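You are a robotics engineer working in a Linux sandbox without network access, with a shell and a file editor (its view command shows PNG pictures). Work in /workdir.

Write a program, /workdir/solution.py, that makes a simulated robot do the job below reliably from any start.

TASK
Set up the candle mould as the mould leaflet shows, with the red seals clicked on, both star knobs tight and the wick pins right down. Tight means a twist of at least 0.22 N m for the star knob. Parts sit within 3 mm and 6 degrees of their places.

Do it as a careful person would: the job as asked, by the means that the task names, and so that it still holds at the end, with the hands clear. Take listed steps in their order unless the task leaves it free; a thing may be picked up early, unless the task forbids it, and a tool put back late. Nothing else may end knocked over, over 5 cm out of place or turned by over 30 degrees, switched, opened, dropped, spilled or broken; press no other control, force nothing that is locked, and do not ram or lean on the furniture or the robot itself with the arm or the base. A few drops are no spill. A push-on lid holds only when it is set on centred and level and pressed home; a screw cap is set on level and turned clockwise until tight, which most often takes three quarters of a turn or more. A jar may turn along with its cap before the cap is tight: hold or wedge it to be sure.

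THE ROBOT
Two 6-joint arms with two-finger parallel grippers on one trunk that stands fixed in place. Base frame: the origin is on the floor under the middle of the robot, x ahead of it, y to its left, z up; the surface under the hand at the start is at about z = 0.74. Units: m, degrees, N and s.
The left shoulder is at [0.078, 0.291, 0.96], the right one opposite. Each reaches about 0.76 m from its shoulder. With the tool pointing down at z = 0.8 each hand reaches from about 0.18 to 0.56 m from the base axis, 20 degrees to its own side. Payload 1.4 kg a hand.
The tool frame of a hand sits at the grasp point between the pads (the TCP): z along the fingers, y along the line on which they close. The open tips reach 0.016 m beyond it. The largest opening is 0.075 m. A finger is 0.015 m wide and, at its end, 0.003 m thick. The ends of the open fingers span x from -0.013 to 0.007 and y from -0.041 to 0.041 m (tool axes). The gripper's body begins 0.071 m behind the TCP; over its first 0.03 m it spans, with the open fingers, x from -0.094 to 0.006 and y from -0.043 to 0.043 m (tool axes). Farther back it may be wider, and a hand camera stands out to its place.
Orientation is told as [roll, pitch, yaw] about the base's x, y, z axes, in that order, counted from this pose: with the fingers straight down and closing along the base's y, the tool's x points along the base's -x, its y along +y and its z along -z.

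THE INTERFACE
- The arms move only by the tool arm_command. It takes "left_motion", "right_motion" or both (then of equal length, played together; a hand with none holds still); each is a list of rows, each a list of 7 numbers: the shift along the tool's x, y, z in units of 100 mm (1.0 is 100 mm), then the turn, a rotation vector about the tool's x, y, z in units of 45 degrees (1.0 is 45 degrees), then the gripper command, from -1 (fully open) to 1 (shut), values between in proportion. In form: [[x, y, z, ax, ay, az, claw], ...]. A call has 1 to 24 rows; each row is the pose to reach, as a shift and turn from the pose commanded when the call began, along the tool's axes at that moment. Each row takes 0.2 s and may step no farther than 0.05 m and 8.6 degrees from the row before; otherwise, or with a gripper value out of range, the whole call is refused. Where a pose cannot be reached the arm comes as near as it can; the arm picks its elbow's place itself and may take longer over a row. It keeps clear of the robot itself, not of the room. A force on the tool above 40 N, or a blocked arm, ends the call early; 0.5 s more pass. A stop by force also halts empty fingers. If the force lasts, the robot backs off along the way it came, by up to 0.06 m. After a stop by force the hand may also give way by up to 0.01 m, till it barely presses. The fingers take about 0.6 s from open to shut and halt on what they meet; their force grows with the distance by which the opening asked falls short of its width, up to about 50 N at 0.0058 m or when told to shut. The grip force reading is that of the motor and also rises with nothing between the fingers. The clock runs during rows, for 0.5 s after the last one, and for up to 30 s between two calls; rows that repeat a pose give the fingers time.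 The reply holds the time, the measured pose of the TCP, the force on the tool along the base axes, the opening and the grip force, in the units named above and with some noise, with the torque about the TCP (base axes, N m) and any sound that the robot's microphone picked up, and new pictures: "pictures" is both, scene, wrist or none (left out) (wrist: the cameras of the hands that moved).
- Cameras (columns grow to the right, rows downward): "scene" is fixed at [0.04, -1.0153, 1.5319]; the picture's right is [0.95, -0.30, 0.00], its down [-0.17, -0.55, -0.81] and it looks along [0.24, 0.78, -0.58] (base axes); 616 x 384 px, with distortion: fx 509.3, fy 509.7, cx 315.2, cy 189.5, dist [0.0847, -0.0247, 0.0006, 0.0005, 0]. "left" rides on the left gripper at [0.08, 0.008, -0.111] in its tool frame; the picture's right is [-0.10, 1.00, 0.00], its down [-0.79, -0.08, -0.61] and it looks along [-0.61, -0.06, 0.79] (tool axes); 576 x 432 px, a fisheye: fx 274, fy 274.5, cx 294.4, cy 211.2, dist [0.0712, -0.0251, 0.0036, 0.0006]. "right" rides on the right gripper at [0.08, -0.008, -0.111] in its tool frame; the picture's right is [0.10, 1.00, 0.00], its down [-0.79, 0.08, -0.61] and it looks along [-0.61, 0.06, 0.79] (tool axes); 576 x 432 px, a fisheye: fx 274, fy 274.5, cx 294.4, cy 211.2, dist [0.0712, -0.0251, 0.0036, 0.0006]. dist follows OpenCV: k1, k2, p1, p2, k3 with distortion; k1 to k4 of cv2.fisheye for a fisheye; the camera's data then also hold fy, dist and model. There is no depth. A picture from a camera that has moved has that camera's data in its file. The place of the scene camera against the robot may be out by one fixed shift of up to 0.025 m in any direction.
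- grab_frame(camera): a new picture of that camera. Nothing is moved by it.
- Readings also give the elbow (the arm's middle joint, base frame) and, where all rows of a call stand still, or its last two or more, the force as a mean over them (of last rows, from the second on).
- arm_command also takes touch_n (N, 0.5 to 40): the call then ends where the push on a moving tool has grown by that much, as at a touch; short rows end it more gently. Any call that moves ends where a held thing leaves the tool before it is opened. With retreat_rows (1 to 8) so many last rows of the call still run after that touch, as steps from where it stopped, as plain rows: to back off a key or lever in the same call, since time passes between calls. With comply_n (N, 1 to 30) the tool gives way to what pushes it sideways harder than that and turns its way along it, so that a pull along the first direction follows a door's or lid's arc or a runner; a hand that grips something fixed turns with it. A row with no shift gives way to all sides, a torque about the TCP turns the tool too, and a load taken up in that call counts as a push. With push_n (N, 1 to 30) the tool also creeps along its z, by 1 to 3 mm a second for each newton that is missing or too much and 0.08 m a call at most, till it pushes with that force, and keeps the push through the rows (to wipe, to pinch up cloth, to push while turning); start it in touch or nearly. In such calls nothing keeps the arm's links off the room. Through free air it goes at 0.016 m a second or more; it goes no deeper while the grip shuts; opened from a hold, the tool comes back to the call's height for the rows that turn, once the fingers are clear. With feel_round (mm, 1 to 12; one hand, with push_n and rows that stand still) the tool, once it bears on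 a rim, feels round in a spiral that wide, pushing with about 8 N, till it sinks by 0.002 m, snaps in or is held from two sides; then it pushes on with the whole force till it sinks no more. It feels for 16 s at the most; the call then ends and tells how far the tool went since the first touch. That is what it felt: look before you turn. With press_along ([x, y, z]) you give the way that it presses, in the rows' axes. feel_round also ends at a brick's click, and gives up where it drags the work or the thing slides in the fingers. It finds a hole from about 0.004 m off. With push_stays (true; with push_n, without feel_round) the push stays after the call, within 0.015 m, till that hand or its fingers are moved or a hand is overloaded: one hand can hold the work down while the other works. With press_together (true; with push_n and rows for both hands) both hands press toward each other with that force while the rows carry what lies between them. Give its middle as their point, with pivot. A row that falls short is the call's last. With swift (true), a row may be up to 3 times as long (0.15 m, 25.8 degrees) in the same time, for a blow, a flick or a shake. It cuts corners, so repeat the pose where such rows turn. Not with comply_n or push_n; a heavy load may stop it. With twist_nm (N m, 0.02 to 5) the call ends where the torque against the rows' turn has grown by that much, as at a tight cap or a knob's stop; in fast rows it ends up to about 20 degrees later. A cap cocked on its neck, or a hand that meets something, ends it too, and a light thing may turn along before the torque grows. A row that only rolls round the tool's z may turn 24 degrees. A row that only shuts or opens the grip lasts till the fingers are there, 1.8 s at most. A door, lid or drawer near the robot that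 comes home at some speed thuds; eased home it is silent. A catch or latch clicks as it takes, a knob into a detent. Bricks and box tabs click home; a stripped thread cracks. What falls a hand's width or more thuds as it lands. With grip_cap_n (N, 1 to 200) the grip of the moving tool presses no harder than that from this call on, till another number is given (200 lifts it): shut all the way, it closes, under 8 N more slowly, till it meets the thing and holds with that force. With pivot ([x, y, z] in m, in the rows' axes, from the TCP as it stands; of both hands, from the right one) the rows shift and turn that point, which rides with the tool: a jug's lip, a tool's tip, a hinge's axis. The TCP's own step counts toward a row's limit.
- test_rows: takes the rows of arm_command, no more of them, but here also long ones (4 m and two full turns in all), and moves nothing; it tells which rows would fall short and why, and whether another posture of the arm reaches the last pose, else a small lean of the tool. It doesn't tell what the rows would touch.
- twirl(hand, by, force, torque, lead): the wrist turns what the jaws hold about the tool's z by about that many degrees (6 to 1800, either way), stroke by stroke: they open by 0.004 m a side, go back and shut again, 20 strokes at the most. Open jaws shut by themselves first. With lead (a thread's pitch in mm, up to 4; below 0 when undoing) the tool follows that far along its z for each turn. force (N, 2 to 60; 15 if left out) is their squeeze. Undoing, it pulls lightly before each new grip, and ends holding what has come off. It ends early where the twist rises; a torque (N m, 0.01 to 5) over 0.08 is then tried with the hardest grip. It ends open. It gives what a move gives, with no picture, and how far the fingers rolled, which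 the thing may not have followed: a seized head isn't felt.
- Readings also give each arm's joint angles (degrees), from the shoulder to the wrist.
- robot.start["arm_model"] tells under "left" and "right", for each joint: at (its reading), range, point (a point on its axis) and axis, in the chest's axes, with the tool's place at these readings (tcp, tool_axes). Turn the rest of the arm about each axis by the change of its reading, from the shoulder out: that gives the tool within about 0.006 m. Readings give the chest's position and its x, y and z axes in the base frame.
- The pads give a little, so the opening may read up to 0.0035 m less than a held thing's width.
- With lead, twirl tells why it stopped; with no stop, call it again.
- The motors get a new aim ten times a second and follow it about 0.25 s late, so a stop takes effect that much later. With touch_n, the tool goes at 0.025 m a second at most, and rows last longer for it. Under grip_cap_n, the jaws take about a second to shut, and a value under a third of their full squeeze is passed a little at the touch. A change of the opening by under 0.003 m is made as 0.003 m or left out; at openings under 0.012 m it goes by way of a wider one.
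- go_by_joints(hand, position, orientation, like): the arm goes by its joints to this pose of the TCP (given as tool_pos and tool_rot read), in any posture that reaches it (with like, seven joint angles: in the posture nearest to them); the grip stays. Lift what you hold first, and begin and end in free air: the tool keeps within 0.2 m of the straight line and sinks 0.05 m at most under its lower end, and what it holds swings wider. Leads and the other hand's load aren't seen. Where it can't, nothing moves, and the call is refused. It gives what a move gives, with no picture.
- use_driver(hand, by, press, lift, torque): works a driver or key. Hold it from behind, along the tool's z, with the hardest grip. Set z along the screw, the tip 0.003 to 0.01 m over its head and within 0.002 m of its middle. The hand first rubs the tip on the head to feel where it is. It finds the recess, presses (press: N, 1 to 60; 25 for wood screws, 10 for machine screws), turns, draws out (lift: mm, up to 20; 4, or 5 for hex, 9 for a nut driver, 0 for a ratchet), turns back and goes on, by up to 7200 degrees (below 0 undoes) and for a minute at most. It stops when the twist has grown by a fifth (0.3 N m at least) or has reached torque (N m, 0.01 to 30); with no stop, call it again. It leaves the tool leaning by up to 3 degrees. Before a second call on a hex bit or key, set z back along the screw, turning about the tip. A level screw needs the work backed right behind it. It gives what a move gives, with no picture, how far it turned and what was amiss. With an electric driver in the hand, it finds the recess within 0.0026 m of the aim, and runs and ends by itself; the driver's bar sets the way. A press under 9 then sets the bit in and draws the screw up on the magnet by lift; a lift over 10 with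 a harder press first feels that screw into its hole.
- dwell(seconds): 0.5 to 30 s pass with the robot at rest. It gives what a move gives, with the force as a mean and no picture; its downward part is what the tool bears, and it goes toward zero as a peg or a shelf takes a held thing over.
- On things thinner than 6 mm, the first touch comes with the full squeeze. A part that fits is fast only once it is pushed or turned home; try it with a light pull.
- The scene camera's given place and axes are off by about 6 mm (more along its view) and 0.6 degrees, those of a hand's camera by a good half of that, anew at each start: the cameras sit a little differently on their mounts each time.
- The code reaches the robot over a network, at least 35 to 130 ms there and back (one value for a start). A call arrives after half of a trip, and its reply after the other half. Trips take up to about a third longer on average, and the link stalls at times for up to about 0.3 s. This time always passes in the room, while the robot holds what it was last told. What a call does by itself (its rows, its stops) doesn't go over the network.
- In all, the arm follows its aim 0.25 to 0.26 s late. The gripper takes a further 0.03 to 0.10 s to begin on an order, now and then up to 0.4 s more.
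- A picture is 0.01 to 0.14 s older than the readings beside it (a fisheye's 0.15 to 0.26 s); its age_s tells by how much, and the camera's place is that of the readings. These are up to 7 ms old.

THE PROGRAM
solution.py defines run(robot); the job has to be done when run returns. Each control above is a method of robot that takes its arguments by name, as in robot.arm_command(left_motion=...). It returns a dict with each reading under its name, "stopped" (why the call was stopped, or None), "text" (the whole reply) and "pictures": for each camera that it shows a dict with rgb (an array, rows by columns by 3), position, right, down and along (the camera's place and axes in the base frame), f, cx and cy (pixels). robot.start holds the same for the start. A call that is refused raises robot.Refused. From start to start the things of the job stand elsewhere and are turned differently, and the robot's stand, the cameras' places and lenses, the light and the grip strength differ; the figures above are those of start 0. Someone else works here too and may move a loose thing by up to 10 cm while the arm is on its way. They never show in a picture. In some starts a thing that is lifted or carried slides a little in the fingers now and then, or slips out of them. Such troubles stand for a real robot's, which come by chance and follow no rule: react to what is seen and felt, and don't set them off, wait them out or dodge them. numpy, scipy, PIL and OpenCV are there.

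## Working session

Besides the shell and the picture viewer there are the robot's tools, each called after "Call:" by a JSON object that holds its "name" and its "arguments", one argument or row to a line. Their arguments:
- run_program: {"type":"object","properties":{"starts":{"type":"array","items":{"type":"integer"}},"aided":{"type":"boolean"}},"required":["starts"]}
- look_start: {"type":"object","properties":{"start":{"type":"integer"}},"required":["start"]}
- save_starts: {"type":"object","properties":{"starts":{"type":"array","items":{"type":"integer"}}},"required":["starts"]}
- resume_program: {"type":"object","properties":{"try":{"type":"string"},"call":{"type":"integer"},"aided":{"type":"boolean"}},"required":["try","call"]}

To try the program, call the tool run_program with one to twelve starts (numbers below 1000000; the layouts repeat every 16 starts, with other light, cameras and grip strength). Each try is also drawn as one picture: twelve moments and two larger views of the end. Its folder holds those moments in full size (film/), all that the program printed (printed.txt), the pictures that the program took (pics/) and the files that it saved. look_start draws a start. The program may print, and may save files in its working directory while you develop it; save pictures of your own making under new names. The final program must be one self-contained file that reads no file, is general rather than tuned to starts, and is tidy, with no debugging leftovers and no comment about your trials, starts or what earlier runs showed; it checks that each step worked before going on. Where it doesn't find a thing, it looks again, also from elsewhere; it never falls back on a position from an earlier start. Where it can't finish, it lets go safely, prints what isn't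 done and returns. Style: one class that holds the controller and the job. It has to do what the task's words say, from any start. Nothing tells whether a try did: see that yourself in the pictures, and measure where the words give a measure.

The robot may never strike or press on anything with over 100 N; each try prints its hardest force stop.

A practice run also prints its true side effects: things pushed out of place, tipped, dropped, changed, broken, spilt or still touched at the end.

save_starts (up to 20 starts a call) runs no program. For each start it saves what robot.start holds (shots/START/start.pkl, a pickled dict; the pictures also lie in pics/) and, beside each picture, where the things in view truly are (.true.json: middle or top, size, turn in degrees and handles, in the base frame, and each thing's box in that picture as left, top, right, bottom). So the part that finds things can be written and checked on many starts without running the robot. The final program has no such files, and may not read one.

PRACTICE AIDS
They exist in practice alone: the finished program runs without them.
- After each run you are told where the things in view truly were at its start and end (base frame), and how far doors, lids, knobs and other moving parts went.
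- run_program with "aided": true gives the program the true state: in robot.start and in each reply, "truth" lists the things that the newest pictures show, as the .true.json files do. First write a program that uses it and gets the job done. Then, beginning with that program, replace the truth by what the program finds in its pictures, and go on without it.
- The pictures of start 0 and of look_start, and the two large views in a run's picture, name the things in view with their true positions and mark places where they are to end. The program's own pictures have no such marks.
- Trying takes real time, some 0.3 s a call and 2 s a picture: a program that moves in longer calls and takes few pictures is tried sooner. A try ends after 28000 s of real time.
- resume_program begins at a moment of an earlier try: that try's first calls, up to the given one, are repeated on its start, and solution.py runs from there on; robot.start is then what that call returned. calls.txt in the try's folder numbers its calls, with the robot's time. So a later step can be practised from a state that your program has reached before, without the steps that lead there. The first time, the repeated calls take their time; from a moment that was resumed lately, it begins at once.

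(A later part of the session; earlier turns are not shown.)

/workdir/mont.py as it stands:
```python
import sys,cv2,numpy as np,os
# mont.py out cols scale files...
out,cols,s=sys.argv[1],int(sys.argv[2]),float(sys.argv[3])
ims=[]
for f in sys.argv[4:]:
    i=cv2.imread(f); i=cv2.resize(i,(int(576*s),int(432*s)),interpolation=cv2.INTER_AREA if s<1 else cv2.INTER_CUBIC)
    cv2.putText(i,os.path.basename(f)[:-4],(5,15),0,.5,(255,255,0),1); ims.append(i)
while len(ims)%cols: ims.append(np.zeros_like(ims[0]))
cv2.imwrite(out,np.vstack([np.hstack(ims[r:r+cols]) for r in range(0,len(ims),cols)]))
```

```bash
cd /workdir; cat dev/c3.py; echo ------; cat dev/c4.py; echo -----; cat dev/g1.py; ls shots/0 shots/0/pics; cat shots/0/pics/000_right.true.json | head -80
```

```text
from c1 import *
import c1
CUE['dark']=-np.array([.3,.59,.11]);CUE['light']=np.array([.3,.59,.11])
BD2=dict(BD,ins=.0003,inc=.0008,sr=.0055,zc=.0115,zs=.0115)
def base2(eye,d):
    s=Sh(eye);hx,hy=.04,.11;s.box(0,0,0,.011,.039,.109)
    for n,a,b,k in(((1,0),hx,hy,50),((-1,0),hx,hy,50),((0,1),hy,hx,20),((0,-1),hy,hx,20)):
        n=np.array(n);t=np.array([-n[1],n[0]]);e=(eye[:2]@n-a)/eye[2]
        facing=d.get('eye',eye)[:2]@n>a+.03
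        r,z=(a-d['inc'],d['zc']) if facing else (a-d['ins'],d['zs'])
        s.line([*(n*r-t*(b-.003)),z],[*(n*r+t*(b-.003)),z],k,'light' if facing else 'dark')
    for g in(-1,1):
        s.circle(0,g*d['sy'],d['sh'],d['sr'],20,'light');s.cyl(0,g*d['sy'],0,d['sh'],d['sr'])
        y=g*d['py'];s.sides(0,y,d['h'],d['z1'],d['r1'],d['r1'],20);s.cyl(0,y,0,d['z1'],d['r1']);s.circle(0,y,d['z1'],d['r1'],16,'light')
        s.sides(0,y,d['z1'],d['z2'],d['r2'],d['r2'],6);s.cyl(0,y,0,d['z2'],d['r2'])
        s.sides(0,y,d['z2'],d['z3']-.004,d['r3'],d['r3'],8);s.cyl(0,y,0,d['z3']-.004,d['r3'])
    return s.done()
if __name__=='__main__':
  D=pickle.load(open('dev/c1.pkl','rb'));out={}
  for st,b in {0:(.435,-.075),4:(.435,-.225),7:(.485,-.075),9:(.435,-.075)}.items():
    VV=views(f'runs/004_start{st}/log.pkl');B=pose([*b,.74],np.eye(3))
    for h,V in(('right',VV[2:20]),('left',VV[25:43])):
        Ms=[inv(l[2])@B for l in D[st,h]]
        Ms,d,rr=bundle(V,Ms,base2,BD2,[],Rs=(3,2))
        Ms,d,rr=bundle(V,Ms,base2,BD2,['ins','inc','zc','sr','sh','sy','r1','z1','r2','r3'],Rs=(2,1.5,1.5))
        print(st,h,{k:round(float(x)*1e3,1) for k,x in d.items() if k not in('hx','hy','h','py','z2','z3','zs')},np.median(rr).round(2))
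        out[st,h]=[(v.q,v.T,B@inv(M),r) for v,M,r in zip(V,Ms,rr)]
  pickle.dump(out,open('dev/c3.pkl','wb'))
------
from g1 import *
D=pickle.load(open('dev/c3.pkl','rb'))
def chain(h,q,e):
    s=1 if h=='left' else -1;q=np.radians(q);I=np.eye(3)
    E=[dT(np.r_[k[:3]*1e-3,np.radians(k[3:])]) for k in e]
    T=pose([.06,.3*s,.96],I)@E[0]@pose([0,0,0],rv([0,0,-s*q[0]]))@pose([.02,0,0],I)@E[1]@pose([0,0,0],rv([0,q[1],0]))@pose([0,0,.264],I)@E[2]@pose([0,0,0],rv([0,q[2]-np.pi/2,0]))@pose([.245,0,.06],I)@E[3]@pose([0,0,0],rv([0,q[3]-np.pi/2,0]))@pose([0,0,-.074],I)@E[4]@pose([0,0,0],rv([s*(q[4]-np.pi/2),0,0]))@E[5]@pose([0,0,0],rv([0,0,s*q[5]]))@pose([-.044,0,-.1663],DOWN)
    return T
for key,L in D.items():
    h=key[1];L=[l for l in L if l[3]<.25]
    Q=[l[0][[0,1,3,4,5,6]] for l in L]
    mounts=[inv(fk(h,q))@l[1] for q,l in zip(Q,L)];mt=np.array([m[:3,3] for m in mounts])
    M0=pose(mt.mean(0),Rot.from_matrix([m[:3,:3] for m in mounts]).mean().as_matrix())
    tq=[torques(h,q) for q in Q];use=list(range(len(L)))
    for mode in('off','base','geo','sag','geo+sag','usefk','usefk+geo'):
        def f(x,all=False):
            r=[];e=x[16:].reshape(6,6)*('geo' in mode)
            if mode=='base': e[0]=x[16:22]*3
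            for i in (range(len(L)) if all else use):
                q,l,t=Q[i],L[i],tq[i]
                qq=q+x[:6]+('sag' in mode)*t*np.r_[0,x[12:16],0]
                P=(l[1]@inv(M0)@inv(fk(h,q)) if 'usefk' not in mode else np.eye(4))@chain(h,qq,e)@M0@dT(np.r_[x[6:9]*1e-3,np.radians(x[9:12])])
                Bm=pose([.435,-.1,.8],np.eye(3));E=inv(Bm)@P@inv(l[2])@Bm
                r.append(np.r_[E[:3,3]*1e3,np.degrees(vr(E[:3,:3]))*3])
            return np.r_[np.ravel(r),x[:6]/3*.4,x[6:9]/2*.4,x[9:12]/.3*.4,x[12:16]/.3*.4,x[16:]/np.tile([1,1,1,.3,.3,.3],6)*.4]
        if mode=='off':
            r=least_squares(f,np.zeros(52),loss='cauchy',max_nfev=10);R=r.fun[:6*len(L)].reshape(-1,6);use=[i for i in use if abs(R[i]).max()<5]
        r=least_squares(f,np.zeros(52),max_nfev=6);R=r.fun[:6*len(use)].reshape(-1,6)
        print(key,len(use),mode,'rms',np.round(np.sqrt((R**2).mean(0))/[1,1,1,3,3,3],2),np.round(r.x[16:22]*3,1) if mode=='base' else '')
-----
from g0 import *
from scipy.optimize import least_squares
class Sh:
    def __init__(s,eye): s.eye=eye;s.P=[];s.T=[];s.tag=[];s.sol=[]
    def add(s,P,T,tag):
        P=np.atleast_2d(P);s.P.append(P);s.T.append(np.broadcast_to(T,P.shape));s.tag+= [tag]*len(P)
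    def line(s,a,b,n,tag=''):
        a=np.array(a,float);b=np.array(b,float);t=(np.arange(n)+.5)/n;s.add(a+t[:,None]*(b-a),(b-a)/np.linalg.norm(b-a),tag)
    def circle(s,x,y,z,r,n,tag=''):
        a=(np.arange(n)+.5)*2*np.pi/n;s.add(np.c_[x+r*np.cos(a),y+r*np.sin(a),0*a+z],np.c_[-np.sin(a),np.cos(a),0*a],tag)
    def sides(s,x,y,z0,z1,r0,r1,n,tag=''):
        d=s.eye[:2]-[x,y];L=np.linalg.norm(d);a0=np.arctan2(d[1],d[0])
        k=(r1-r0)/(z1-z0);re=r0+k*(s.eye[2]-z0)
        c=np.arccos(np.clip(re/L,-1,1))
        for sg in(1,-1):
            u=np.array([np.cos(a0+sg*c),np.sin(a0+sg*c)])
            p,q=[*(u*r0+[x,y]),z0],[*(u*r1+[x,y]),z1]
            s.line(*((p,q) if sg>0 else (q,p)),n,tag)
    def rect(s,x,y,z,hx,hy,nx,ny,tag=''):
        c=[[x-hx,y-hy,z],[x+hx,y-hy,z],[x+hx,y+hy,z],[x-hx,y+hy,z]]
        for i in range(4): s.line(c[i],c[(i+1)%4],ny if i%2 else nx,tag)
    def box(s,x,y,z0,z1,hx,hy): s.sol.append(('b',x,y,z0,z1,hx,hy))
    def cyl(s,x,y,z0,z1,r): s.sol.append(('c',x,y,z0,z1,r,r))
    def done(s):
        s.P=np.vstack(s.P);s.T=np.vstack(s.T);s.tag=np.array(s.tag);return s
def hidden(P,eye,sol,m=.0003):
    D=eye-P;D=np.where(np.abs(D)<1e-9,1e-9,D);out=np.zeros(len(P),bool)
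    for k,x,y,z0,z1,a,b in sol:
        t=np.sort(np.c_[z0+m-P[:,2],z1-m-P[:,2]]/D[:,2:],1);lo,hi=np.maximum(t[:,0],0),np.minimum(t[:,1],1)
        Q=P[:,:2]-[x,y]
        if k=='b':
            for i,h in enumerate((a-m,b-m)):
                t=np.sort(np.c_[-h-Q[:,i],h-Q[:,i]]/D[:,i:i+1],1);lo=np.maximum(lo,t[:,0]);hi=np.minimum(hi,t[:,1])
        else:
            A=(D[:,:2]**2).sum(1);B=(Q*D[:,:2]).sum(1);C=(Q*Q).sum(1)-(a-m)**2;q=B*B-A*C;r=np.sqrt(np.maximum(q,0))
            lo=np.maximum(lo,(-B-r)/A);hi=np.where(q>0,np.minimum(hi,(-B+r)/A),-1)
        out|=hi>lo
    return out
def gmask(v):
    if hasattr(v,'gm'): return v.gm
    m=np.zeros(v.rgb.shape[:2],np.uint8)
    P=np.array([[0,432],[80,300],[120,230],[180,180],[218,160],[228,175],[214,300],[290,305],[348,330],[350,175],[368,172],[420,230],[475,300],[576,432]])
    if v.h=='left': P=np.c_[586-P[:,0],P[:,1]]
    cv2.fillPoly(m,[P.astype(np.int32)],1)
    yy,xx=np.mgrid[:432,:576];m[np.hypot(xx-v.c[0],yy-v.c[1])>300]=1
    m[:4]=m[-4:]=1;m[:,:4]=m[:,-4:]=1
    v.gm=m;v.lin=cv2.GaussianBlur((v.rgb/255.).astype(np.float32)**1.0,(0,0),.6);return m
def match(v,M,sh,R):
    m=gmask(v);u=v.proj(tr(M,sh.P));t=v.proj(tr(M,sh.P+1e-4*sh.T))-u;t/=np.linalg.norm(t,axis=1)[:,None]+1e-12;n=np.c_[t[:,1],-t[:,0]]
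    ui=np.clip(np.round(u).astype(int),0,[575,431]);ok=(m[ui[:,1],ui[:,0]]==0)&~hidden(sh.P,sh.eye,sh.sol)
    s=np.arange(-R-1,R+1.01,.25);pr=0
    for o in(-1,0,1):
        g=(u[:,None]+s[None,:,None]*n[:,None]+o*t[:,None]).astype(np.float32);pr=pr+cv2.remap(v.lin,g[...,0],g[...,1],cv2.INTER_CUBIC)/3
    G=np.linalg.norm(pr[:,4:]-pr[:,:-4],axis=2)/np.sqrt(np.abs(pr).mean((1,2))+.01)[:,None];s=s[2:-2]
    pk=np.zeros_like(G,bool);pk[:,1:-1]=(G[:,1:-1]>=G[:,2:])&(G[:,1:-1]>G[:,:-2])
    W=G*pk*np.exp(-.5*(s/(R*.7))**2);j=np.clip(W.argmax(1),1,len(s)-2);i=np.arange(len(j))
    a,b,c=G[i,j-1],G[i,j],G[i,j+1];d=s[j]+.25*np.clip(.5*(a-c)/(a-2*b+c-1e-9),-1,1)
    w=np.clip(W[i,j]/.06,0,1)*ok*(W[i,j]>.015)
    return u+d[:,None]*n,n,w,u,ok
def dT(x): return pose(x[:3],rv(x[3:6]))
def coarse(v,M,sh,R=30):
    m=gmask(v);g=np.sqrt(v.lin);gx=cv2.Sobel(g,cv2.CV_32F,1,0)/8;gy=cv2.Sobel(g,cv2.CV_32F,0,1)/8
    u=v.proj(tr(M,sh.P));t=v.proj(tr(M,sh.P+1e-4*sh.T))-u;t/=np.linalg.norm(t,axis=1)[:,None]+1e-12
    ok=~hidden(sh.P,sh.eye,sh.sol);S=np.zeros((2*R+1,2*R+1));gx[m>0]=0;gy[m>0]=0
    for p,q in zip(u[ok],t[ok]):
        if not(0<p[0]<576 and 0<p[1]<432): continue
        a=cv2.getRectSubPix(gx,(2*R+1,2*R+1),tuple(p));b=cv2.getRectSubPix(gy,(2*R+1,2*R+1),tuple(p))
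        S+=np.clip(np.linalg.norm(a*q[1]-b*q[0],axis=2)-np.linalg.norm(a*q[0]+b*q[1],axis=2),0,.03)
    S=cv2.GaussianBlur(S,(0,0),1.5);j,i=np.unravel_index(S.argmax(),S.shape);c=u[ok].mean(0)
    a=v.ray(c);b=v.ray(c+[i-R,j-R]);return pose([0,0,0],rv(np.cross(a,b)))@M
def bundle(V,Ms,model,dims,free,Rs=(6,4,3,2,1.5,1.5),posefree=True):
    for R in Rs:
        C=[match(v,M,model(inv(M)[:3,3],dims),R) for v,M in zip(V,Ms)]
        def res(k,x,dd):
            M=Ms[k]@dT(x);sh=model(inv(M)[:3,3],dd);q,n,w,_,_=C[k];return ((V[k].proj(tr(M,sh.P))-q)*n).sum(1)
        for it in range(3):
            nv=len(V);N=6*nv+len(free);H=np.zeros((N,N));g=np.zeros(N);rr=[]
            for k in range(nv):
                r=res(k,np.zeros(6),dims);J=[(res(k,np.eye(6)[i]*1e-6,dims)-r)/1e-6 for i in range(6)]+[(res(k,np.zeros(6),{**dims,f:dims[f]+1e-6})-r)/1e-6 for f in free]
                J=np.array(J).T;w=C[k][2]/(1+(r/(R*.25))**2);ix=np.r_[6*k:6*k+6,6*nv:N];H[np.ix_(ix,ix)]+=J.T@(J*w[:,None]);g[ix]+=J.T@(w*r);rr.append(np.median(np.abs(r[C[k][2]>0])))
            H+=np.diag(np.r_[np.tile([1e4]*3+[1e2]*3,nv)*(1 if posefree else 1e12),[1e5]*len(free)]);x=-np.linalg.solve(H,g)
            Ms=[M@dT(x[6*k:6*k+6]) for k,M in enumerate(Ms)];dims={**dims,**{f:dims[f]+x[6*nv+i] for i,f in enumerate(free)}}
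    return Ms,dims,rr
def draw(v,M,sh,s=3,box=None):
    u=v.proj(tr(M,sh.P));ok=~hidden(sh.P,sh.eye,sh.sol);im=cv2.resize(cv2.cvtColor(v.rgb,cv2.COLOR_RGB2BGR),None,fx=s,fy=s,interpolation=cv2.INTER_CUBIC)
    for p in u[ok]: cv2.circle(im,tuple(np.round((p+.5)*s-.5).astype(int)),1,(255,0,255),-1)
    if box is not None: im=im[box[1]*s:box[3]*s,box[0]*s:box[2]*s]
    return im
BD=dict(hx=.04,hy=.11,h=.012,sy=.03,sr=.006,sh=.016,py=.09,r1=.006,z1=.093,r2=.003,z2=.11,r3=.0022,z3=.133)
def base(eye,d):
    s=Sh(eye);s.rect(0,0,d['h'],d['hx'],d['hy'],20,50,'top');s.box(0,0,0,d['h'],d['hx'],d['hy'])
    s.rect(0,0,0,d['hx'],d['hy'],10,25,'foot')
    for g in(-1,1):
        s.circle(0,g*d['sy'],d['sh'],d['sr'],20);s.circle(0,g*d['sy'],d['h'],d['sr'],20);s.cyl(0,g*d['sy'],0,d['sh'],d['sr'])
        y=g*d['py'];s.sides(0,y,d['h'],d['z1'],d['r1'],d['r1'],20);s.cyl(0,y,0,d['z1'],d['r1']);s.circle(0,y,d['z1'],d['r1'],16);s.circle(0,y,d['h'],d['r1'],12)
        s.sides(0,y,d['z1'],d['z2'],d['r2'],d['r2'],6);s.cyl(0,y,0,d['z2'],d['r2'])
        s.sides(0,y,d['z2'],d['z3']-.004,d['r3'],d['r3'],8);s.cyl(0,y,0,d['z3']-.004,d['r3'])
    return s.done()
shots/0:
pics
start.pkl

shots/0/pics:
000_left.json
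000_left.png
000_left.true.json
000_right.json
000_right.png
000_right.true.json
000_scene.json
000_scene.png
000_scene.true.json
{"time_s": 0.0, "things": [{"name": "mould tube", "centre": [0.54, -0.013, 0.78], "size": [0.05, 0.05, 0.08], "yaw": -60.0, "tilt": 0, "foot_top_z": [0.74, 0.82], "box": [346, 229, 356, 279]}, {"name": "wick pin", "centre": [0.506, -0.248, 0.811], "size": [0.014, 0.014, 0.13], "yaw": -63.0, "tilt": 1, "foot_top_z": [0.746, 0.876], "box": [208, 228, 224, 276]}, {"name": "mould tube", "centre": [0.541, -0.106, 0.78], "size": [0.05, 0.05, 0.08], "yaw": -84.0, "tilt": 0, "foot_top_z": [0.74, 0.82], "box": [294, 225, 326, 279]}, {"name": "wick pin", "centre": [0.525, -0.29, 0.811], "size": [0.014, 0.014, 0.13], "yaw": -63.0, "tilt": 1, "foot_top_z": [0.746, 0.876]}, {"name": "pouring plate", "centre": [0.27, 0.066, 0.747], "size": [0.212, 0.058, 0.015], "yaw": -79.0, "tilt": 0, "foot_top_z": [0.74, 0.755], "box": [373, 52, 523, 132]}, {"name": "wick bar", "centre": [0.319, -0.181, 0.746], "size": [0.212, 0.018, 0.012], "yaw": -111.0, "tilt": 0, "foot_top_z": [0.74, 0.752], "box": [188, 65, 344, 146]}, {"name": "mould seal", "centre": [0.475, 0.108, 0.75], "size": [0.042, 0.042, 0.02], "yaw": 161.0, "tilt": 0, "foot_top_z": [0.74, 0.76], "box": [422, 203, 449, 230]}, {"name": "star knob", "centre": [0.431, -0.255, 0.75], "size": [0.034, 0.034, 0.02], "yaw": -90.0, "tilt": 0, "foot_top_z": [0.74, 0.76], "box": [206, 166, 230, 190]}, {"name": "mould seal", "centre": [0.377, 0.076, 0.75], "size": [0.042, 0.042, 0.02], "yaw": 3.0, "tilt": 0, "foot_top_z": [0.74, 0.76], "box": [422, 147, 454, 179]}, {"name": "star knob", "centre": [0.407, -0.376, 0.75], "size": [0.034, 0.034, 0.02], "yaw": -54.0, "tilt": 0, "foot_top_z": [0.74, 0.76], "box": [132, 148, 155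, 172]}, {"name": "mould base", "centre": [0.435, -0.075, 0.806], "size": [0.22, 0.08, 0.133], "yaw": -90.0, "tilt": 0, "foot_top_z": [0.74, 0.873], "box": [264, 156, 422, 249]}, {"name": "pin block", "centre": [0.515, -0.269, 0.762], "size": [0.09, 0.045, 0.045], "yaw": -63.0, "tilt": 0, "foot_top_z": [0.74, 0.785], "box": [214, 199, 244, 244]}, {"name": "mould leaflet", "centre": [0.711, -0.075, 0.873], "size": [0.42, 0.193, 0.265], "yaw": -84.0, "tilt": 0, "foot_top_z": [0.74, 1.005], "box": [204, 261, 453, 428]}, {"name": "brass link", "centre": [0.513, 0.463, 0.76], "size": [0.012, 0.04, 0.022], "yaw": -90.0, "tilt": 0, "foot_top_z": [0.749, 0.771], "box": [550, 238, 563, 254]}]}
```

View /workdir/start0/pics/000_right.png

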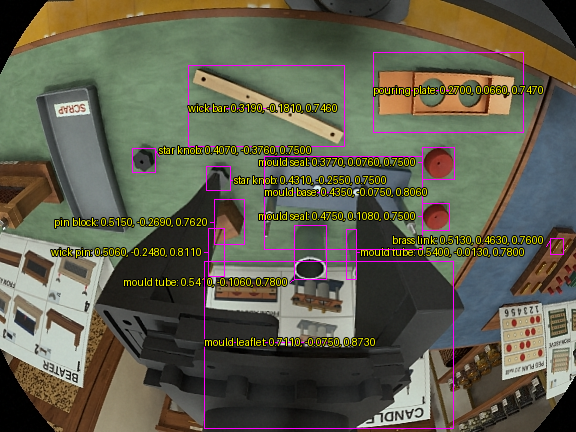

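View /workdir/start0/pics/000_scene.png

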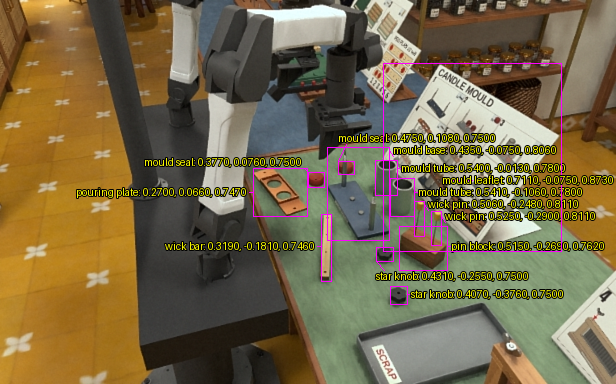

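```bash
cd /workdir; cat > dev/lay.py <<'E'
import json,glob,pickle,numpy as np
def layout(s):
    T={}
    for f in sorted(glob.glob(f'shots/{s}/pics/*.true.json')):
        for t in json.load(open(f))['things']:
            T[(t['name'],tuple(t['centre']))]=t
    return list(T.values())
if __name__=='__main__':
  for s in range(16):
    L=layout(s);o=[]
    for n,k in (('mould base','B'),('mould seal','s'),('mould tube','t'),('pouring plate','P'),('star knob','k'),('wick bar','W'),('pin block','b'),('mould leaflet','L')):
        for t in L:
            if t['name']==n: o.append(f"{k}({t['centre'][0]*1e3:.0f},{t['centre'][1]*1e3:.0f}"+(f",{t['yaw']:.0f}" if k in 'PWbL' else '')+')')
    print(s,' '.join(o))
E
python3 dev/lay.py; python3 -c "
import sys;sys.path.insert(0,'dev')
from lay import *
import collections
c=collections.Counter(t['name'] for s in range(16) for t in layout(s));print(c)"
```

```text
0 B(435,-75) s(475,108) s(377,76) t(540,-13) t(541,-106) P(270,66,-79) k(431,-255) k(407,-376) W(319,-181,-111) b(515,-269,-63) L(711,-75,-84)
1 B(435,-75) s(319,172) s(517,65) t(508,141) t(597,113) P(318,-189,-102) k(420,-274) k(357,-351) W(603,-272,-85) b(531,-257,-98)
2 B(385,-75) s(476,196) s(365,117) t(506,86) t(549,-36) P(231,41,-79) k(494,-108) k(364,-360) W(209,-280,92) b(470,-293,-108)
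3 B(385,-125) s(445,44) s(373,53) t(438,160) t(529,-45) P(253,71,116) k(410,-317) k(556,-415) W(263,-370,-141) b(488,-262,-89) L(678,-138,-88)
4 B(435,-225) s(418,42) s(532,-70) t(561,-182) t(306,-283) P(302,-91,-90) k(548,-348) k(373,-453) W(319,-452,84) b(560,-467,-87)
5 B(435,-175) s(305,95) s(451,-1) t(554,18) t(551,-169) P(300,-59,60) k(543,-311) k(417,-431) W(325,-332,-94) b(562,-401,-92)
6 B(435,-75) s(480,219) s(389,124) t(521,30) t(594,116) P(267,143,93) k(446,-237) k(334,-186) W(399,-393,-12) b(578,-182,-90)
7 B(485,-75) s(567,156) s(482,96) t(616,-61) t(395,-118) P(311,-37,-92) k(529,-240) k(525,-335) W(399,-302,119)
8 B(385,-125) s(393,54) s(287,-57) t(479,95) t(482,-69) P(298,194,95) k(472,-190) k(434,-325) W(257,-216,-108) b(512,-318,-81)
9 B(435,-75) s(439,165) s(520,26) t(536,156) t(543,-92) P(294,-249,91) k(364,-234) k(467,-294) W(303,11,81) b(567,-259,-102)
10 B(485,-225) s(446,53) s(485,-43) t(603,-68) t(624,-173) P(307,-86,89) k(416,-430) k(496,-429) W(386,-151,88)
11 B(385,-225) s(498,27) s(425,-38) t(284,-150) t(546,-94) P(287,75,88) k(471,-324) k(331,-488) W(256,-290,126)
12 s(385,187) s(435,81) t(513,103) t(575,2) P(279,-29,-111) k(539,-123) k(507,-371) W(332,-324,122) b(563,-281,-101)
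13 B(435,-175) s(497,83) s(329,-89) t(299,-174) t(351,75) P(232,21,-93) k(394,-362) k(544,-498) W(531,-188,-84) b(515,-394,-111)
14 B(435,-175) s(540,-7) s(440,-9) t(557,82) t(288,-190) P(311,15,-80) k(552,-289) k(433,-340) W(290,-355,-128) b(514,-443,-67)
15 B(385,-125) s(294,152) s(367,99) t(484,117) t(269,-208) P(278,-14,-94) k(326,-304) k(533,-416) W(199,66,100) b(485,-269,-101) L(669,-120,-83)
Counter({'mould tube': 32, 'wick pin': 32, 'mould seal': 32, 'star knob': 32, 'brass link': 22, 'pouring plate': 16, 'wick bar': 16, 'mould base': 15, 'pin block': 13, 'scrap tray': 10, 'wing nut': 9, 'reed cap': 8, 'rusty reed': 4, 'mould leaflet': 3, 'link block': 2, 'loom beater': 2})
```

```bash
cd /workdir; ls runs/003_start0 runs/003_start0/pics | head -60; cat dev/c1.py | head -70
```

```text
runs/003_start0:
calls.txt
film
film.png
log.pkl
pics
printed.txt
solution.py

runs/003_start0/pics:
000_left.json
000_left.png
000_right.json
000_right.png
000_scene.json
000_scene.png
003_right.json
003_right.png
004_right.json
004_right.png
005_right.json
005_right.png
007_right.json
007_right.png
008_right.json
008_right.png
009_right.json
009_right.png
010_right.json
010_right.png
012_right.json
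012_right.png
013_right.json
013_right.png
014_right.json
014_right.png
016_right.json
016_right.png
017_right.json
017_right.png
018_right.json
018_right.png
020_right.json
020_right.png
021_right.json
021_right.png
023_right.json
023_right.png
024_right.json
024_right.png
025_right.json
025_right.png
027_right.json
027_right.png
028_right.json
028_right.png
073_left.json
073_left.png
074_left.json
074_left.png
from g1 import *
import g1
def prep(v):
    gmask(v)
    if hasattr(v,'wb'): return
    f=v.rgb.astype(np.float32);mat=(f[...,1]>1.08*f[...,0])&(f[...,1]>1.08*f[...,2])&(f[...,1]>60)
    v.mat=np.median(v.lin[mat],0);v.wb=(v.lin/v.mat).astype(np.float32)
CUE={'blue':np.array([0,-1,1.]),'red':np.array([1,-1,0.]),'dark':np.array([0,-1.,0]),'light':np.array([0,1.,0])}
def match2(v,M,sh,R):
    prep(v);m=v.gm;u=v.proj(tr(M,sh.P));t=v.proj(tr(M,sh.P+1e-4*sh.T))-u;t/=np.linalg.norm(t,axis=1)[:,None]+1e-12;n=np.c_[t[:,1],-t[:,0]]
    ui=np.clip(np.round(u).astype(int),0,[575,431]);ok=(m[ui[:,1],ui[:,0]]==0)&~hidden(sh.P,sh.eye,sh.sol)
    s=np.arange(-R-1,R+1.01,.25);pr=0
    for o in(-1,0,1):
        g=(u[:,None]+s[None,:,None]*n[:,None]+o*t[:,None]).astype(np.float32);pr=pr+cv2.remap(v.wb,g[...,0],g[...,1],cv2.INTER_CUBIC)/3
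    D=pr[:,4:]-pr[:,:-4];G=np.linalg.norm(D,axis=2)/1.7
    for c,w in CUE.items():
        k=sh.tag==c;G[k]=D[k]@w
    s=s[2:-2]
    pk=np.zeros_like(G,bool);pk[:,1:-1]=(G[:,1:-1]>=G[:,2:])&(G[:,1:-1]>G[:,:-2])
    W=G*pk*np.exp(-.5*(s/(R*.7))**2);j=np.clip(W.argmax(1),1,len(s)-2);i=np.arange(len(j))
    a,b,c=G[i,j-1],G[i,j],G[i,j+1];d=s[j]+.25*np.clip(.5*(a-c)/(a-2*b+c-1e-9),-1,1)
    w=np.clip(W[i,j]/.04,0,1)*ok*(W[i,j]>.01)
    if R>3.5: w=w*np.isin(sh.tag,list(CUE))
    return u+d[:,None]*n,n,w,u,ok
g1.match=match2
BD=dict(hx=.04,hy=.11,h=.012,sy=.03,sr=.0057,sh=.017,py=.093,r1=.0065,z1=.092,r2=.003,z2=.1085,r3=.0022,z3=.133)
def base(eye,d):
    s=Sh(eye);s.rect(0,0,d['h'],d['hx'],d['hy'],20,50,'blue');s.box(0,0,0,d['h'],d['hx'],d['hy'])
    for g in(-1,1):
        s.circle(0,g*d['sy'],d['sh'],d['sr'],20,'light');s.cyl(0,g*d['sy'],0,d['sh'],d['sr'])
        y=g*d['py'];s.sides(0,y,d['h'],d['z1'],d['r1'],d['r1'],20);s.cyl(0,y,0,d['z1'],d['r1']);s.circle(0,y,d['z1'],d['r1'],16,'light')
        s.sides(0,y,d['z1'],d['z2'],d['r2'],d['r2'],6);s.cyl(0,y,0,d['z2'],d['r2'])
        s.sides(0,y,d['z2'],d['z3']-.004,d['r3'],d['r3'],8);s.cyl(0,y,0,d['z3']-.004,d['r3'])
    return s.done()
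def coarse2(v,M,sh,R=35):
    prep(v);g=v.wb@CUE['blue'].astype(np.float32);g=cv2.GaussianBlur(np.clip(g,0,.2),(0,0),2.5);gx=cv2.Sobel(g,cv2.CV_32F,1,0)/8;gy=cv2.Sobel(g,cv2.CV_32F,0,1)/8
    u=v.proj(tr(M,sh.P));t=v.proj(tr(M,sh.P+1e-4*sh.T))-u;t/=np.linalg.norm(t,axis=1)[:,None]+1e-12
    ok=~hidden(sh.P,sh.eye,sh.sol)&(sh.tag=='blue');S=np.zeros((2*R+1,2*R+1));gx[v.gm>0]=0;gy[v.gm>0]=0
    for p,q in zip(u[ok],t[ok]):
        if not(0<p[0]<576 and 0<p[1]<432): continue
        a=cv2.getRectSubPix(gx,(2*R+1,2*R+1),tuple(p));b=cv2.getRectSubPix(gy,(2*R+1,2*R+1),tuple(p));S+=a*q[1]-b*q[0]
    j,i=np.unravel_index(S.argmax(),S.shape);c=u[ok].mean(0)
    a=v.ray(c);b=v.ray(c+[i-R,j-R]);return pose([0,0,0],rv(np.cross(a,b)))@M
if __name__=='__main__':
  out={}
  for st,b in {0:(.435,-.075),4:(.435,-.225),7:(.485,-.075),9:(.435,-.075)}.items():
    VV=views(f'runs/004_start{st}/log.pkl');B=pose([*b,.74],np.eye(3))
    for h,V in(('right',VV[2:20]),('left',VV[25:43])):
        Ms=[inv(v.T)@B for v in V];Ms=[coarse2(v,M,base(inv(M)[:3,3],BD)) for v,M in zip(V,Ms)]
        Ms,d,rr=bundle(V,Ms,base,BD,[],Rs=(14,10,6,4,3,2))
        _,d,rr=bundle(V,Ms,base,BD,['hx','hy','h','sr','sh','sy','r1','z1','r2','r3'],Rs=(2,1.5,1.5));Ms=_
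        print(st,h,{k:round(float(x)*1e3,1) for k,x in d.items()});print(np.round(rr,2))
        out[st,h]=[(v.q,v.T,B@inv(M),r) for v,M,r in zip(V,Ms,rr)]
  pickle.dump(out,open('dev/c1.pkl','wb'))
```

```bash
cd /workdir; P=runs/003_start0/pics; python3 mont.py v/a.png 3 1 $P/003_right.png $P/005_right.png $P/008_right.png $P/010_right.png $P/013_right.png $P/016_right.png $P/018_right.png $P/021_right.png $P/025_right.png
```

```text
(no output)
```

View /workdir/v/a.png

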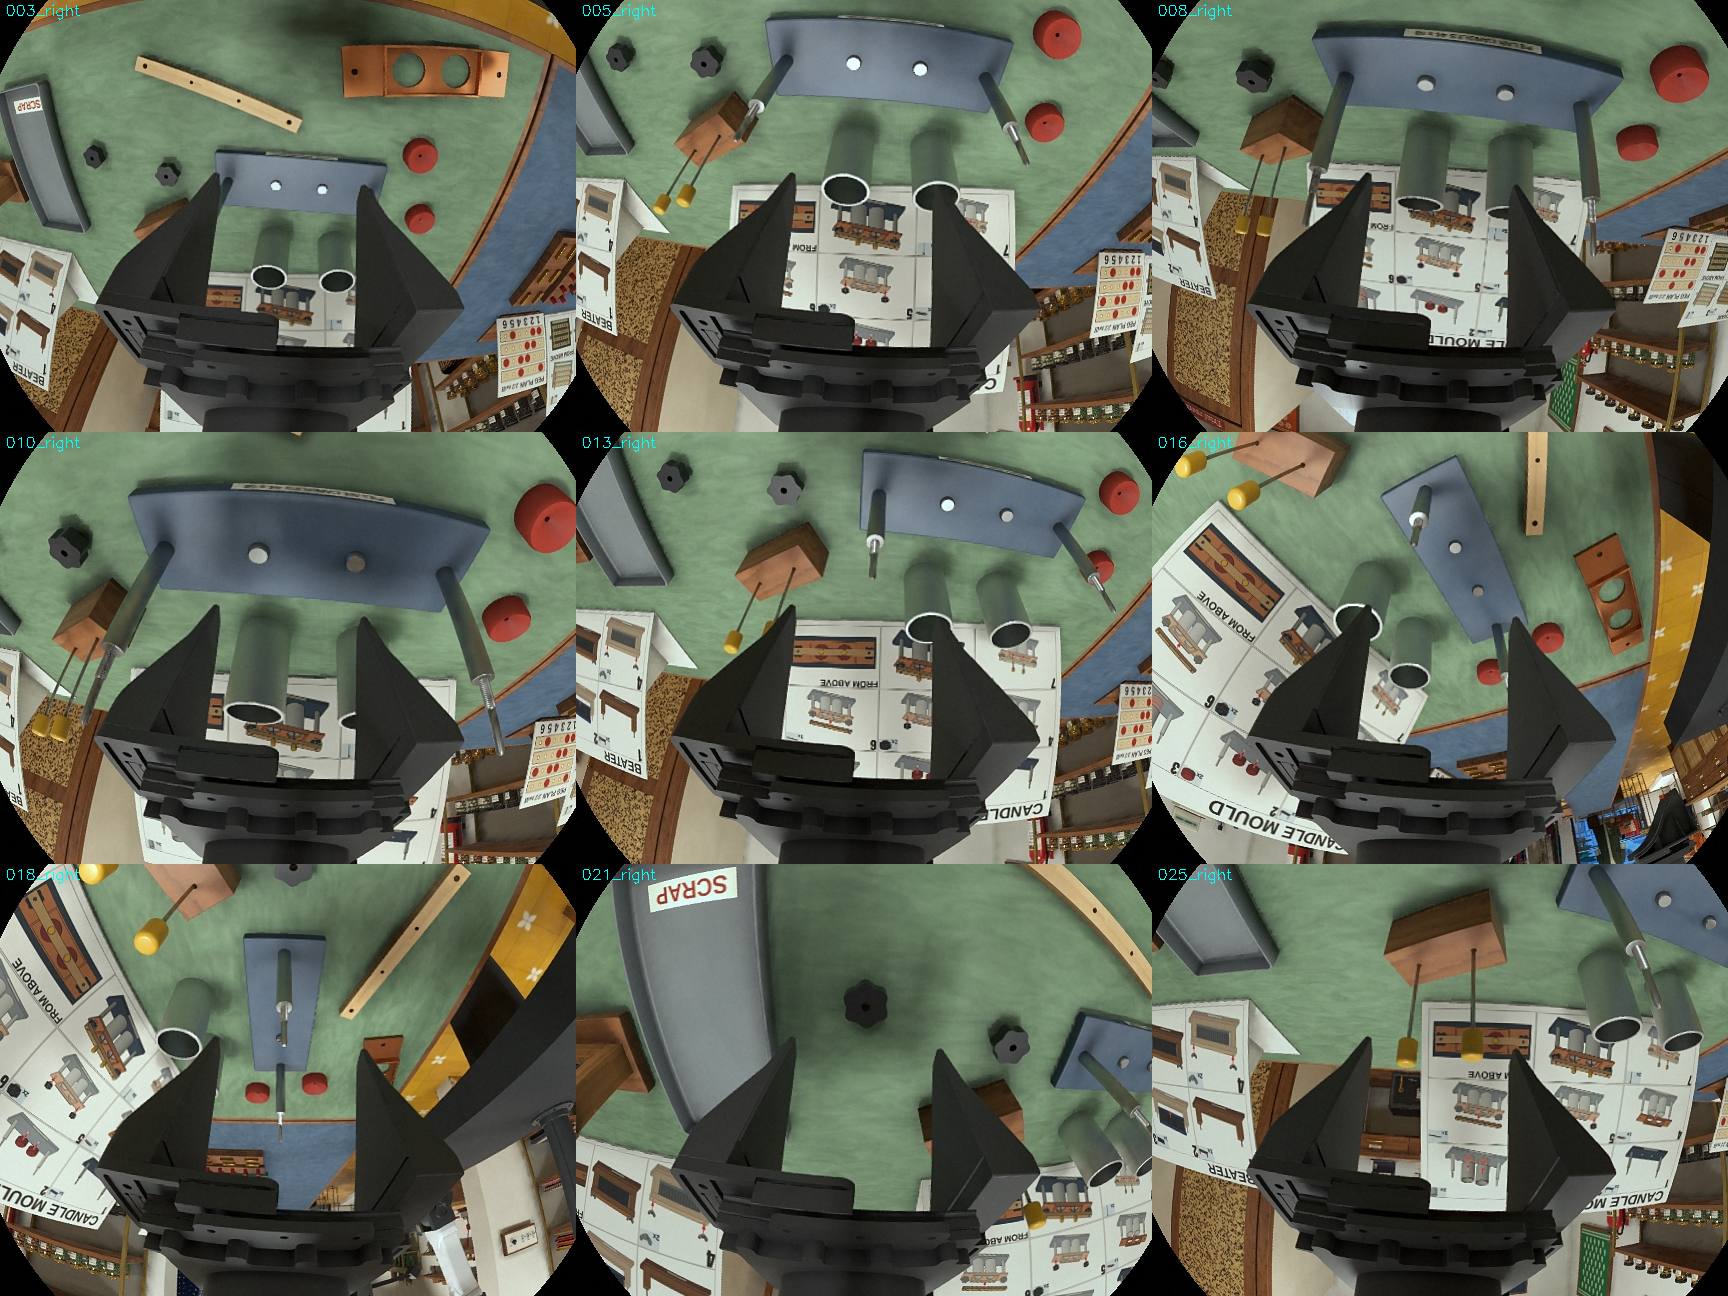

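```bash
cd /workdir; df -h /workdir | tail -1; head -30 runs/004_start4/calls.txt; python3 - <<'E'
import pickle
L=pickle.load(open('runs/003_start0/log.pkl','rb'))
for n,k,o in L[1:3]: print(n,k,{a:b for a,b in o.items() if a not in('pictures','truth')})
p=L[0][2]['pictures']['right'];print({a:b for a,b in p.items() if a!='rgb'})
E
```

```text
/dev/vda        252G  1.7G   80G   3% /
1 1.3 s go_by_joints
2 2.3 s go_by_joints
3 3.5 s go_by_joints
4 4.6 s dwell
5 4.6 s grab_frame
6 5.8 s go_by_joints
7 6.8 s dwell
8 6.9 s grab_frame
9 7.9 s go_by_joints
10 9.0 s dwell
11 9.0 s grab_frame
12 10.0 s go_by_joints
13 11.1 s dwell
14 11.2 s grab_frame
15 12.2 s go_by_joints
16 13.3 s dwell
17 13.4 s grab_frame
18 14.3 s go_by_joints
19 15.4 s dwell
20 15.5 s grab_frame
21 16.6 s go_by_joints
22 17.6 s dwell
23 17.7 s grab_frame
24 18.9 s go_by_joints
25 20.0 s dwell
26 20.0 s grab_frame
27 21.0 s go_by_joints
28 22.1 s dwell
29 22.1 s grab_frame
30 23.2 s go_by_joints
go_by_joints {'hand': 'left', 'position': [0.25, 0.3, 0.98], 'orientation': [0.0, -10.000000000000002, 0.0]} {'stopped': None, 'text': 'clock: 1.1\nleft_tool_pos: [0.2494, 0.3, 0.9806]\nleft_tool_rot: [0.0, -9.8, 0.2]\nleft_wrist_force: [0.8, -0.8, 1.1]\nleft_ft_torque: [0.03, 0.06, 0.01]\nleft_gripper_width: 0.0749\nleft_finger_force: 0.1\nleft_joint angles: [0.0, -17.6, 0.0, 118.4, 69.5, 90.0, 0.2]\nleft_elbow: [-0.0, 0.3001, 1.212]\nright_tool_pos: [0.3038, -0.1393, 0.9978]\nright_tool_rot: [0.5, -0.2, 0.2]\nright_wrist_force: [0.4, 0.0, -0.9]\nright_ft_torque: [-0.02, -0.02, 0.01]\nright_gripper_width: 0.0749\nright_finger_force: 0.1\nright_joint angles: [29.0, 12.4, 0.0, 86.7, 80.5, 89.6, 28.8]\nright_elbow: [0.1271, -0.2631, 1.218]\nchest position: [0.0, -0.0, 0.96]\nchest axes: [[1.0, 0.0, 0.0], [0.0, 1.0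, 0.0], [0.0, 0.0, 1.0]]', 'clock': 1.1, 'left_tool_pos': [0.2494, 0.3, 0.9806], 'left_tool_rot': [0.0, -9.8, 0.2], 'left_wrist_force': [0.8, -0.8, 1.1], 'left_ft_torque': [0.03, 0.06, 0.01], 'left_gripper_width': 0.0749, 'left_finger_force': 0.1, 'left_joint angles': [0.0, -17.6, 0.0, 118.4, 69.5, 90.0, 0.2], 'left_elbow': [-0.0, 0.3001, 1.212], 'right_tool_pos': [0.3038, -0.1393, 0.9978], 'right_tool_rot': [0.5, -0.2, 0.2], 'right_wrist_force': [0.4, 0.0, -0.9], 'right_ft_torque': [-0.02, -0.02, 0.01], 'right_gripper_width': 0.0749, 'right_finger_force': 0.1, 'right_joint angles': [29.0, 12.4, 0.0, 86.7, 80.5, 89.6, 28.8], 'right_elbow': [0.1271, -0.2631, 1.218], 'chest position': [0.0, -0.0, 0.96], 'chest axes': [[1.0, 0.0, 0.0], [0.0, 1.0, 0.0], [0.0, 0.0, 1.0]]}
go_by_joints {'hand': 'right', 'position': [0.33, -0.075, 0.95], 'orientation': [0.0, 0.0, 0.0]} {'stopped': None, 'text': 'clock: 2.0\nleft_tool_pos: [0.2497, 0.3, 0.9806]\nleft_tool_rot: [0.0, -9.9, 0.2]\nleft_wrist_force: [0.2, -0.3, 1.2]\nleft_ft_torque: [-0.04, 0.02, -0.01]\nleft_gripper_width: 0.0749\nleft_finger_force: 0.1\nleft_joint angles: [0.0, -17.6, 0.0, 118.4, 69.4, 90.1, 0.2]\nleft_elbow: [-0.0, 0.3001, 1.212]\nright_tool_pos: [0.3288, -0.0757, 0.9506]\nright_tool_rot: [0.1, 0.2, 0.1]\nright_wrist_force: [-1.9, -1.6, -0.7]\nright_ft_torque: [0.0, 0.0, 0.03]\nright_gripper_width: 0.0749\nright_finger_force: 0.0\nright_joint angles: [35.5, 25.4, 0.0, 80.1, 74.6, 89.8, 35.4]\nright_elbow: [0.1678, -0.2229, 1.199]\nchest position: [0.0, -0.0, 0.96]\nchest axes: [[1.0, 0.0, 0.0], [0.0, 1.0, 0.0], [0.0, 0.0, 1.0]]', 'clock': 2.0, 'left_tool_pos': [0.2497, 0.3, 0.9806], 'left_tool_rot': [0.0, -9.9, 0.2], 'left_wrist_force': [0.2, -0.3, 1.2], 'left_ft_torque': [-0.04, 0.02, -0.01], 'left_gripper_width':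 0.0749, 'left_finger_force': 0.1, 'left_joint angles': [0.0, -17.6, 0.0, 118.4, 69.4, 90.1, 0.2], 'left_elbow': [-0.0, 0.3001, 1.212], 'right_tool_pos': [0.3288, -0.0757, 0.9506], 'right_tool_rot': [0.1, 0.2, 0.1], 'right_wrist_force': [-1.9, -1.6, -0.7], 'right_ft_torque': [0.0, 0.0, 0.03], 'right_gripper_width': 0.0749, 'right_finger_force': 0.0, 'right_joint angles': [35.5, 25.4, 0.0, 80.1, 74.6, 89.8, 35.4], 'right_elbow': [0.1678, -0.2229, 1.199], 'chest position': [0.0, -0.0, 0.96], 'chest axes': [[1.0, 0.0, 0.0], [0.0, 1.0, 0.0], [0.0, 0.0, 1.0]]}
{'position': array([ 0.2244, -0.1479,  1.1087]), 'right': array([-0.1012,  0.9949,  0.0079]), 'down': array([0.784 , 0.0749, 0.6162]), 'along': array([ 0.6125,  0.0685, -0.7876]), 'f': 274.0, 'cx': 294.4, 'cy': 211.2, 'fy': 274.5, 'dist': array([ 0.0712, -0.0251,  0.0036,  0.0006]), 'model': 'fisheye', 'age_s': 0.224}
```

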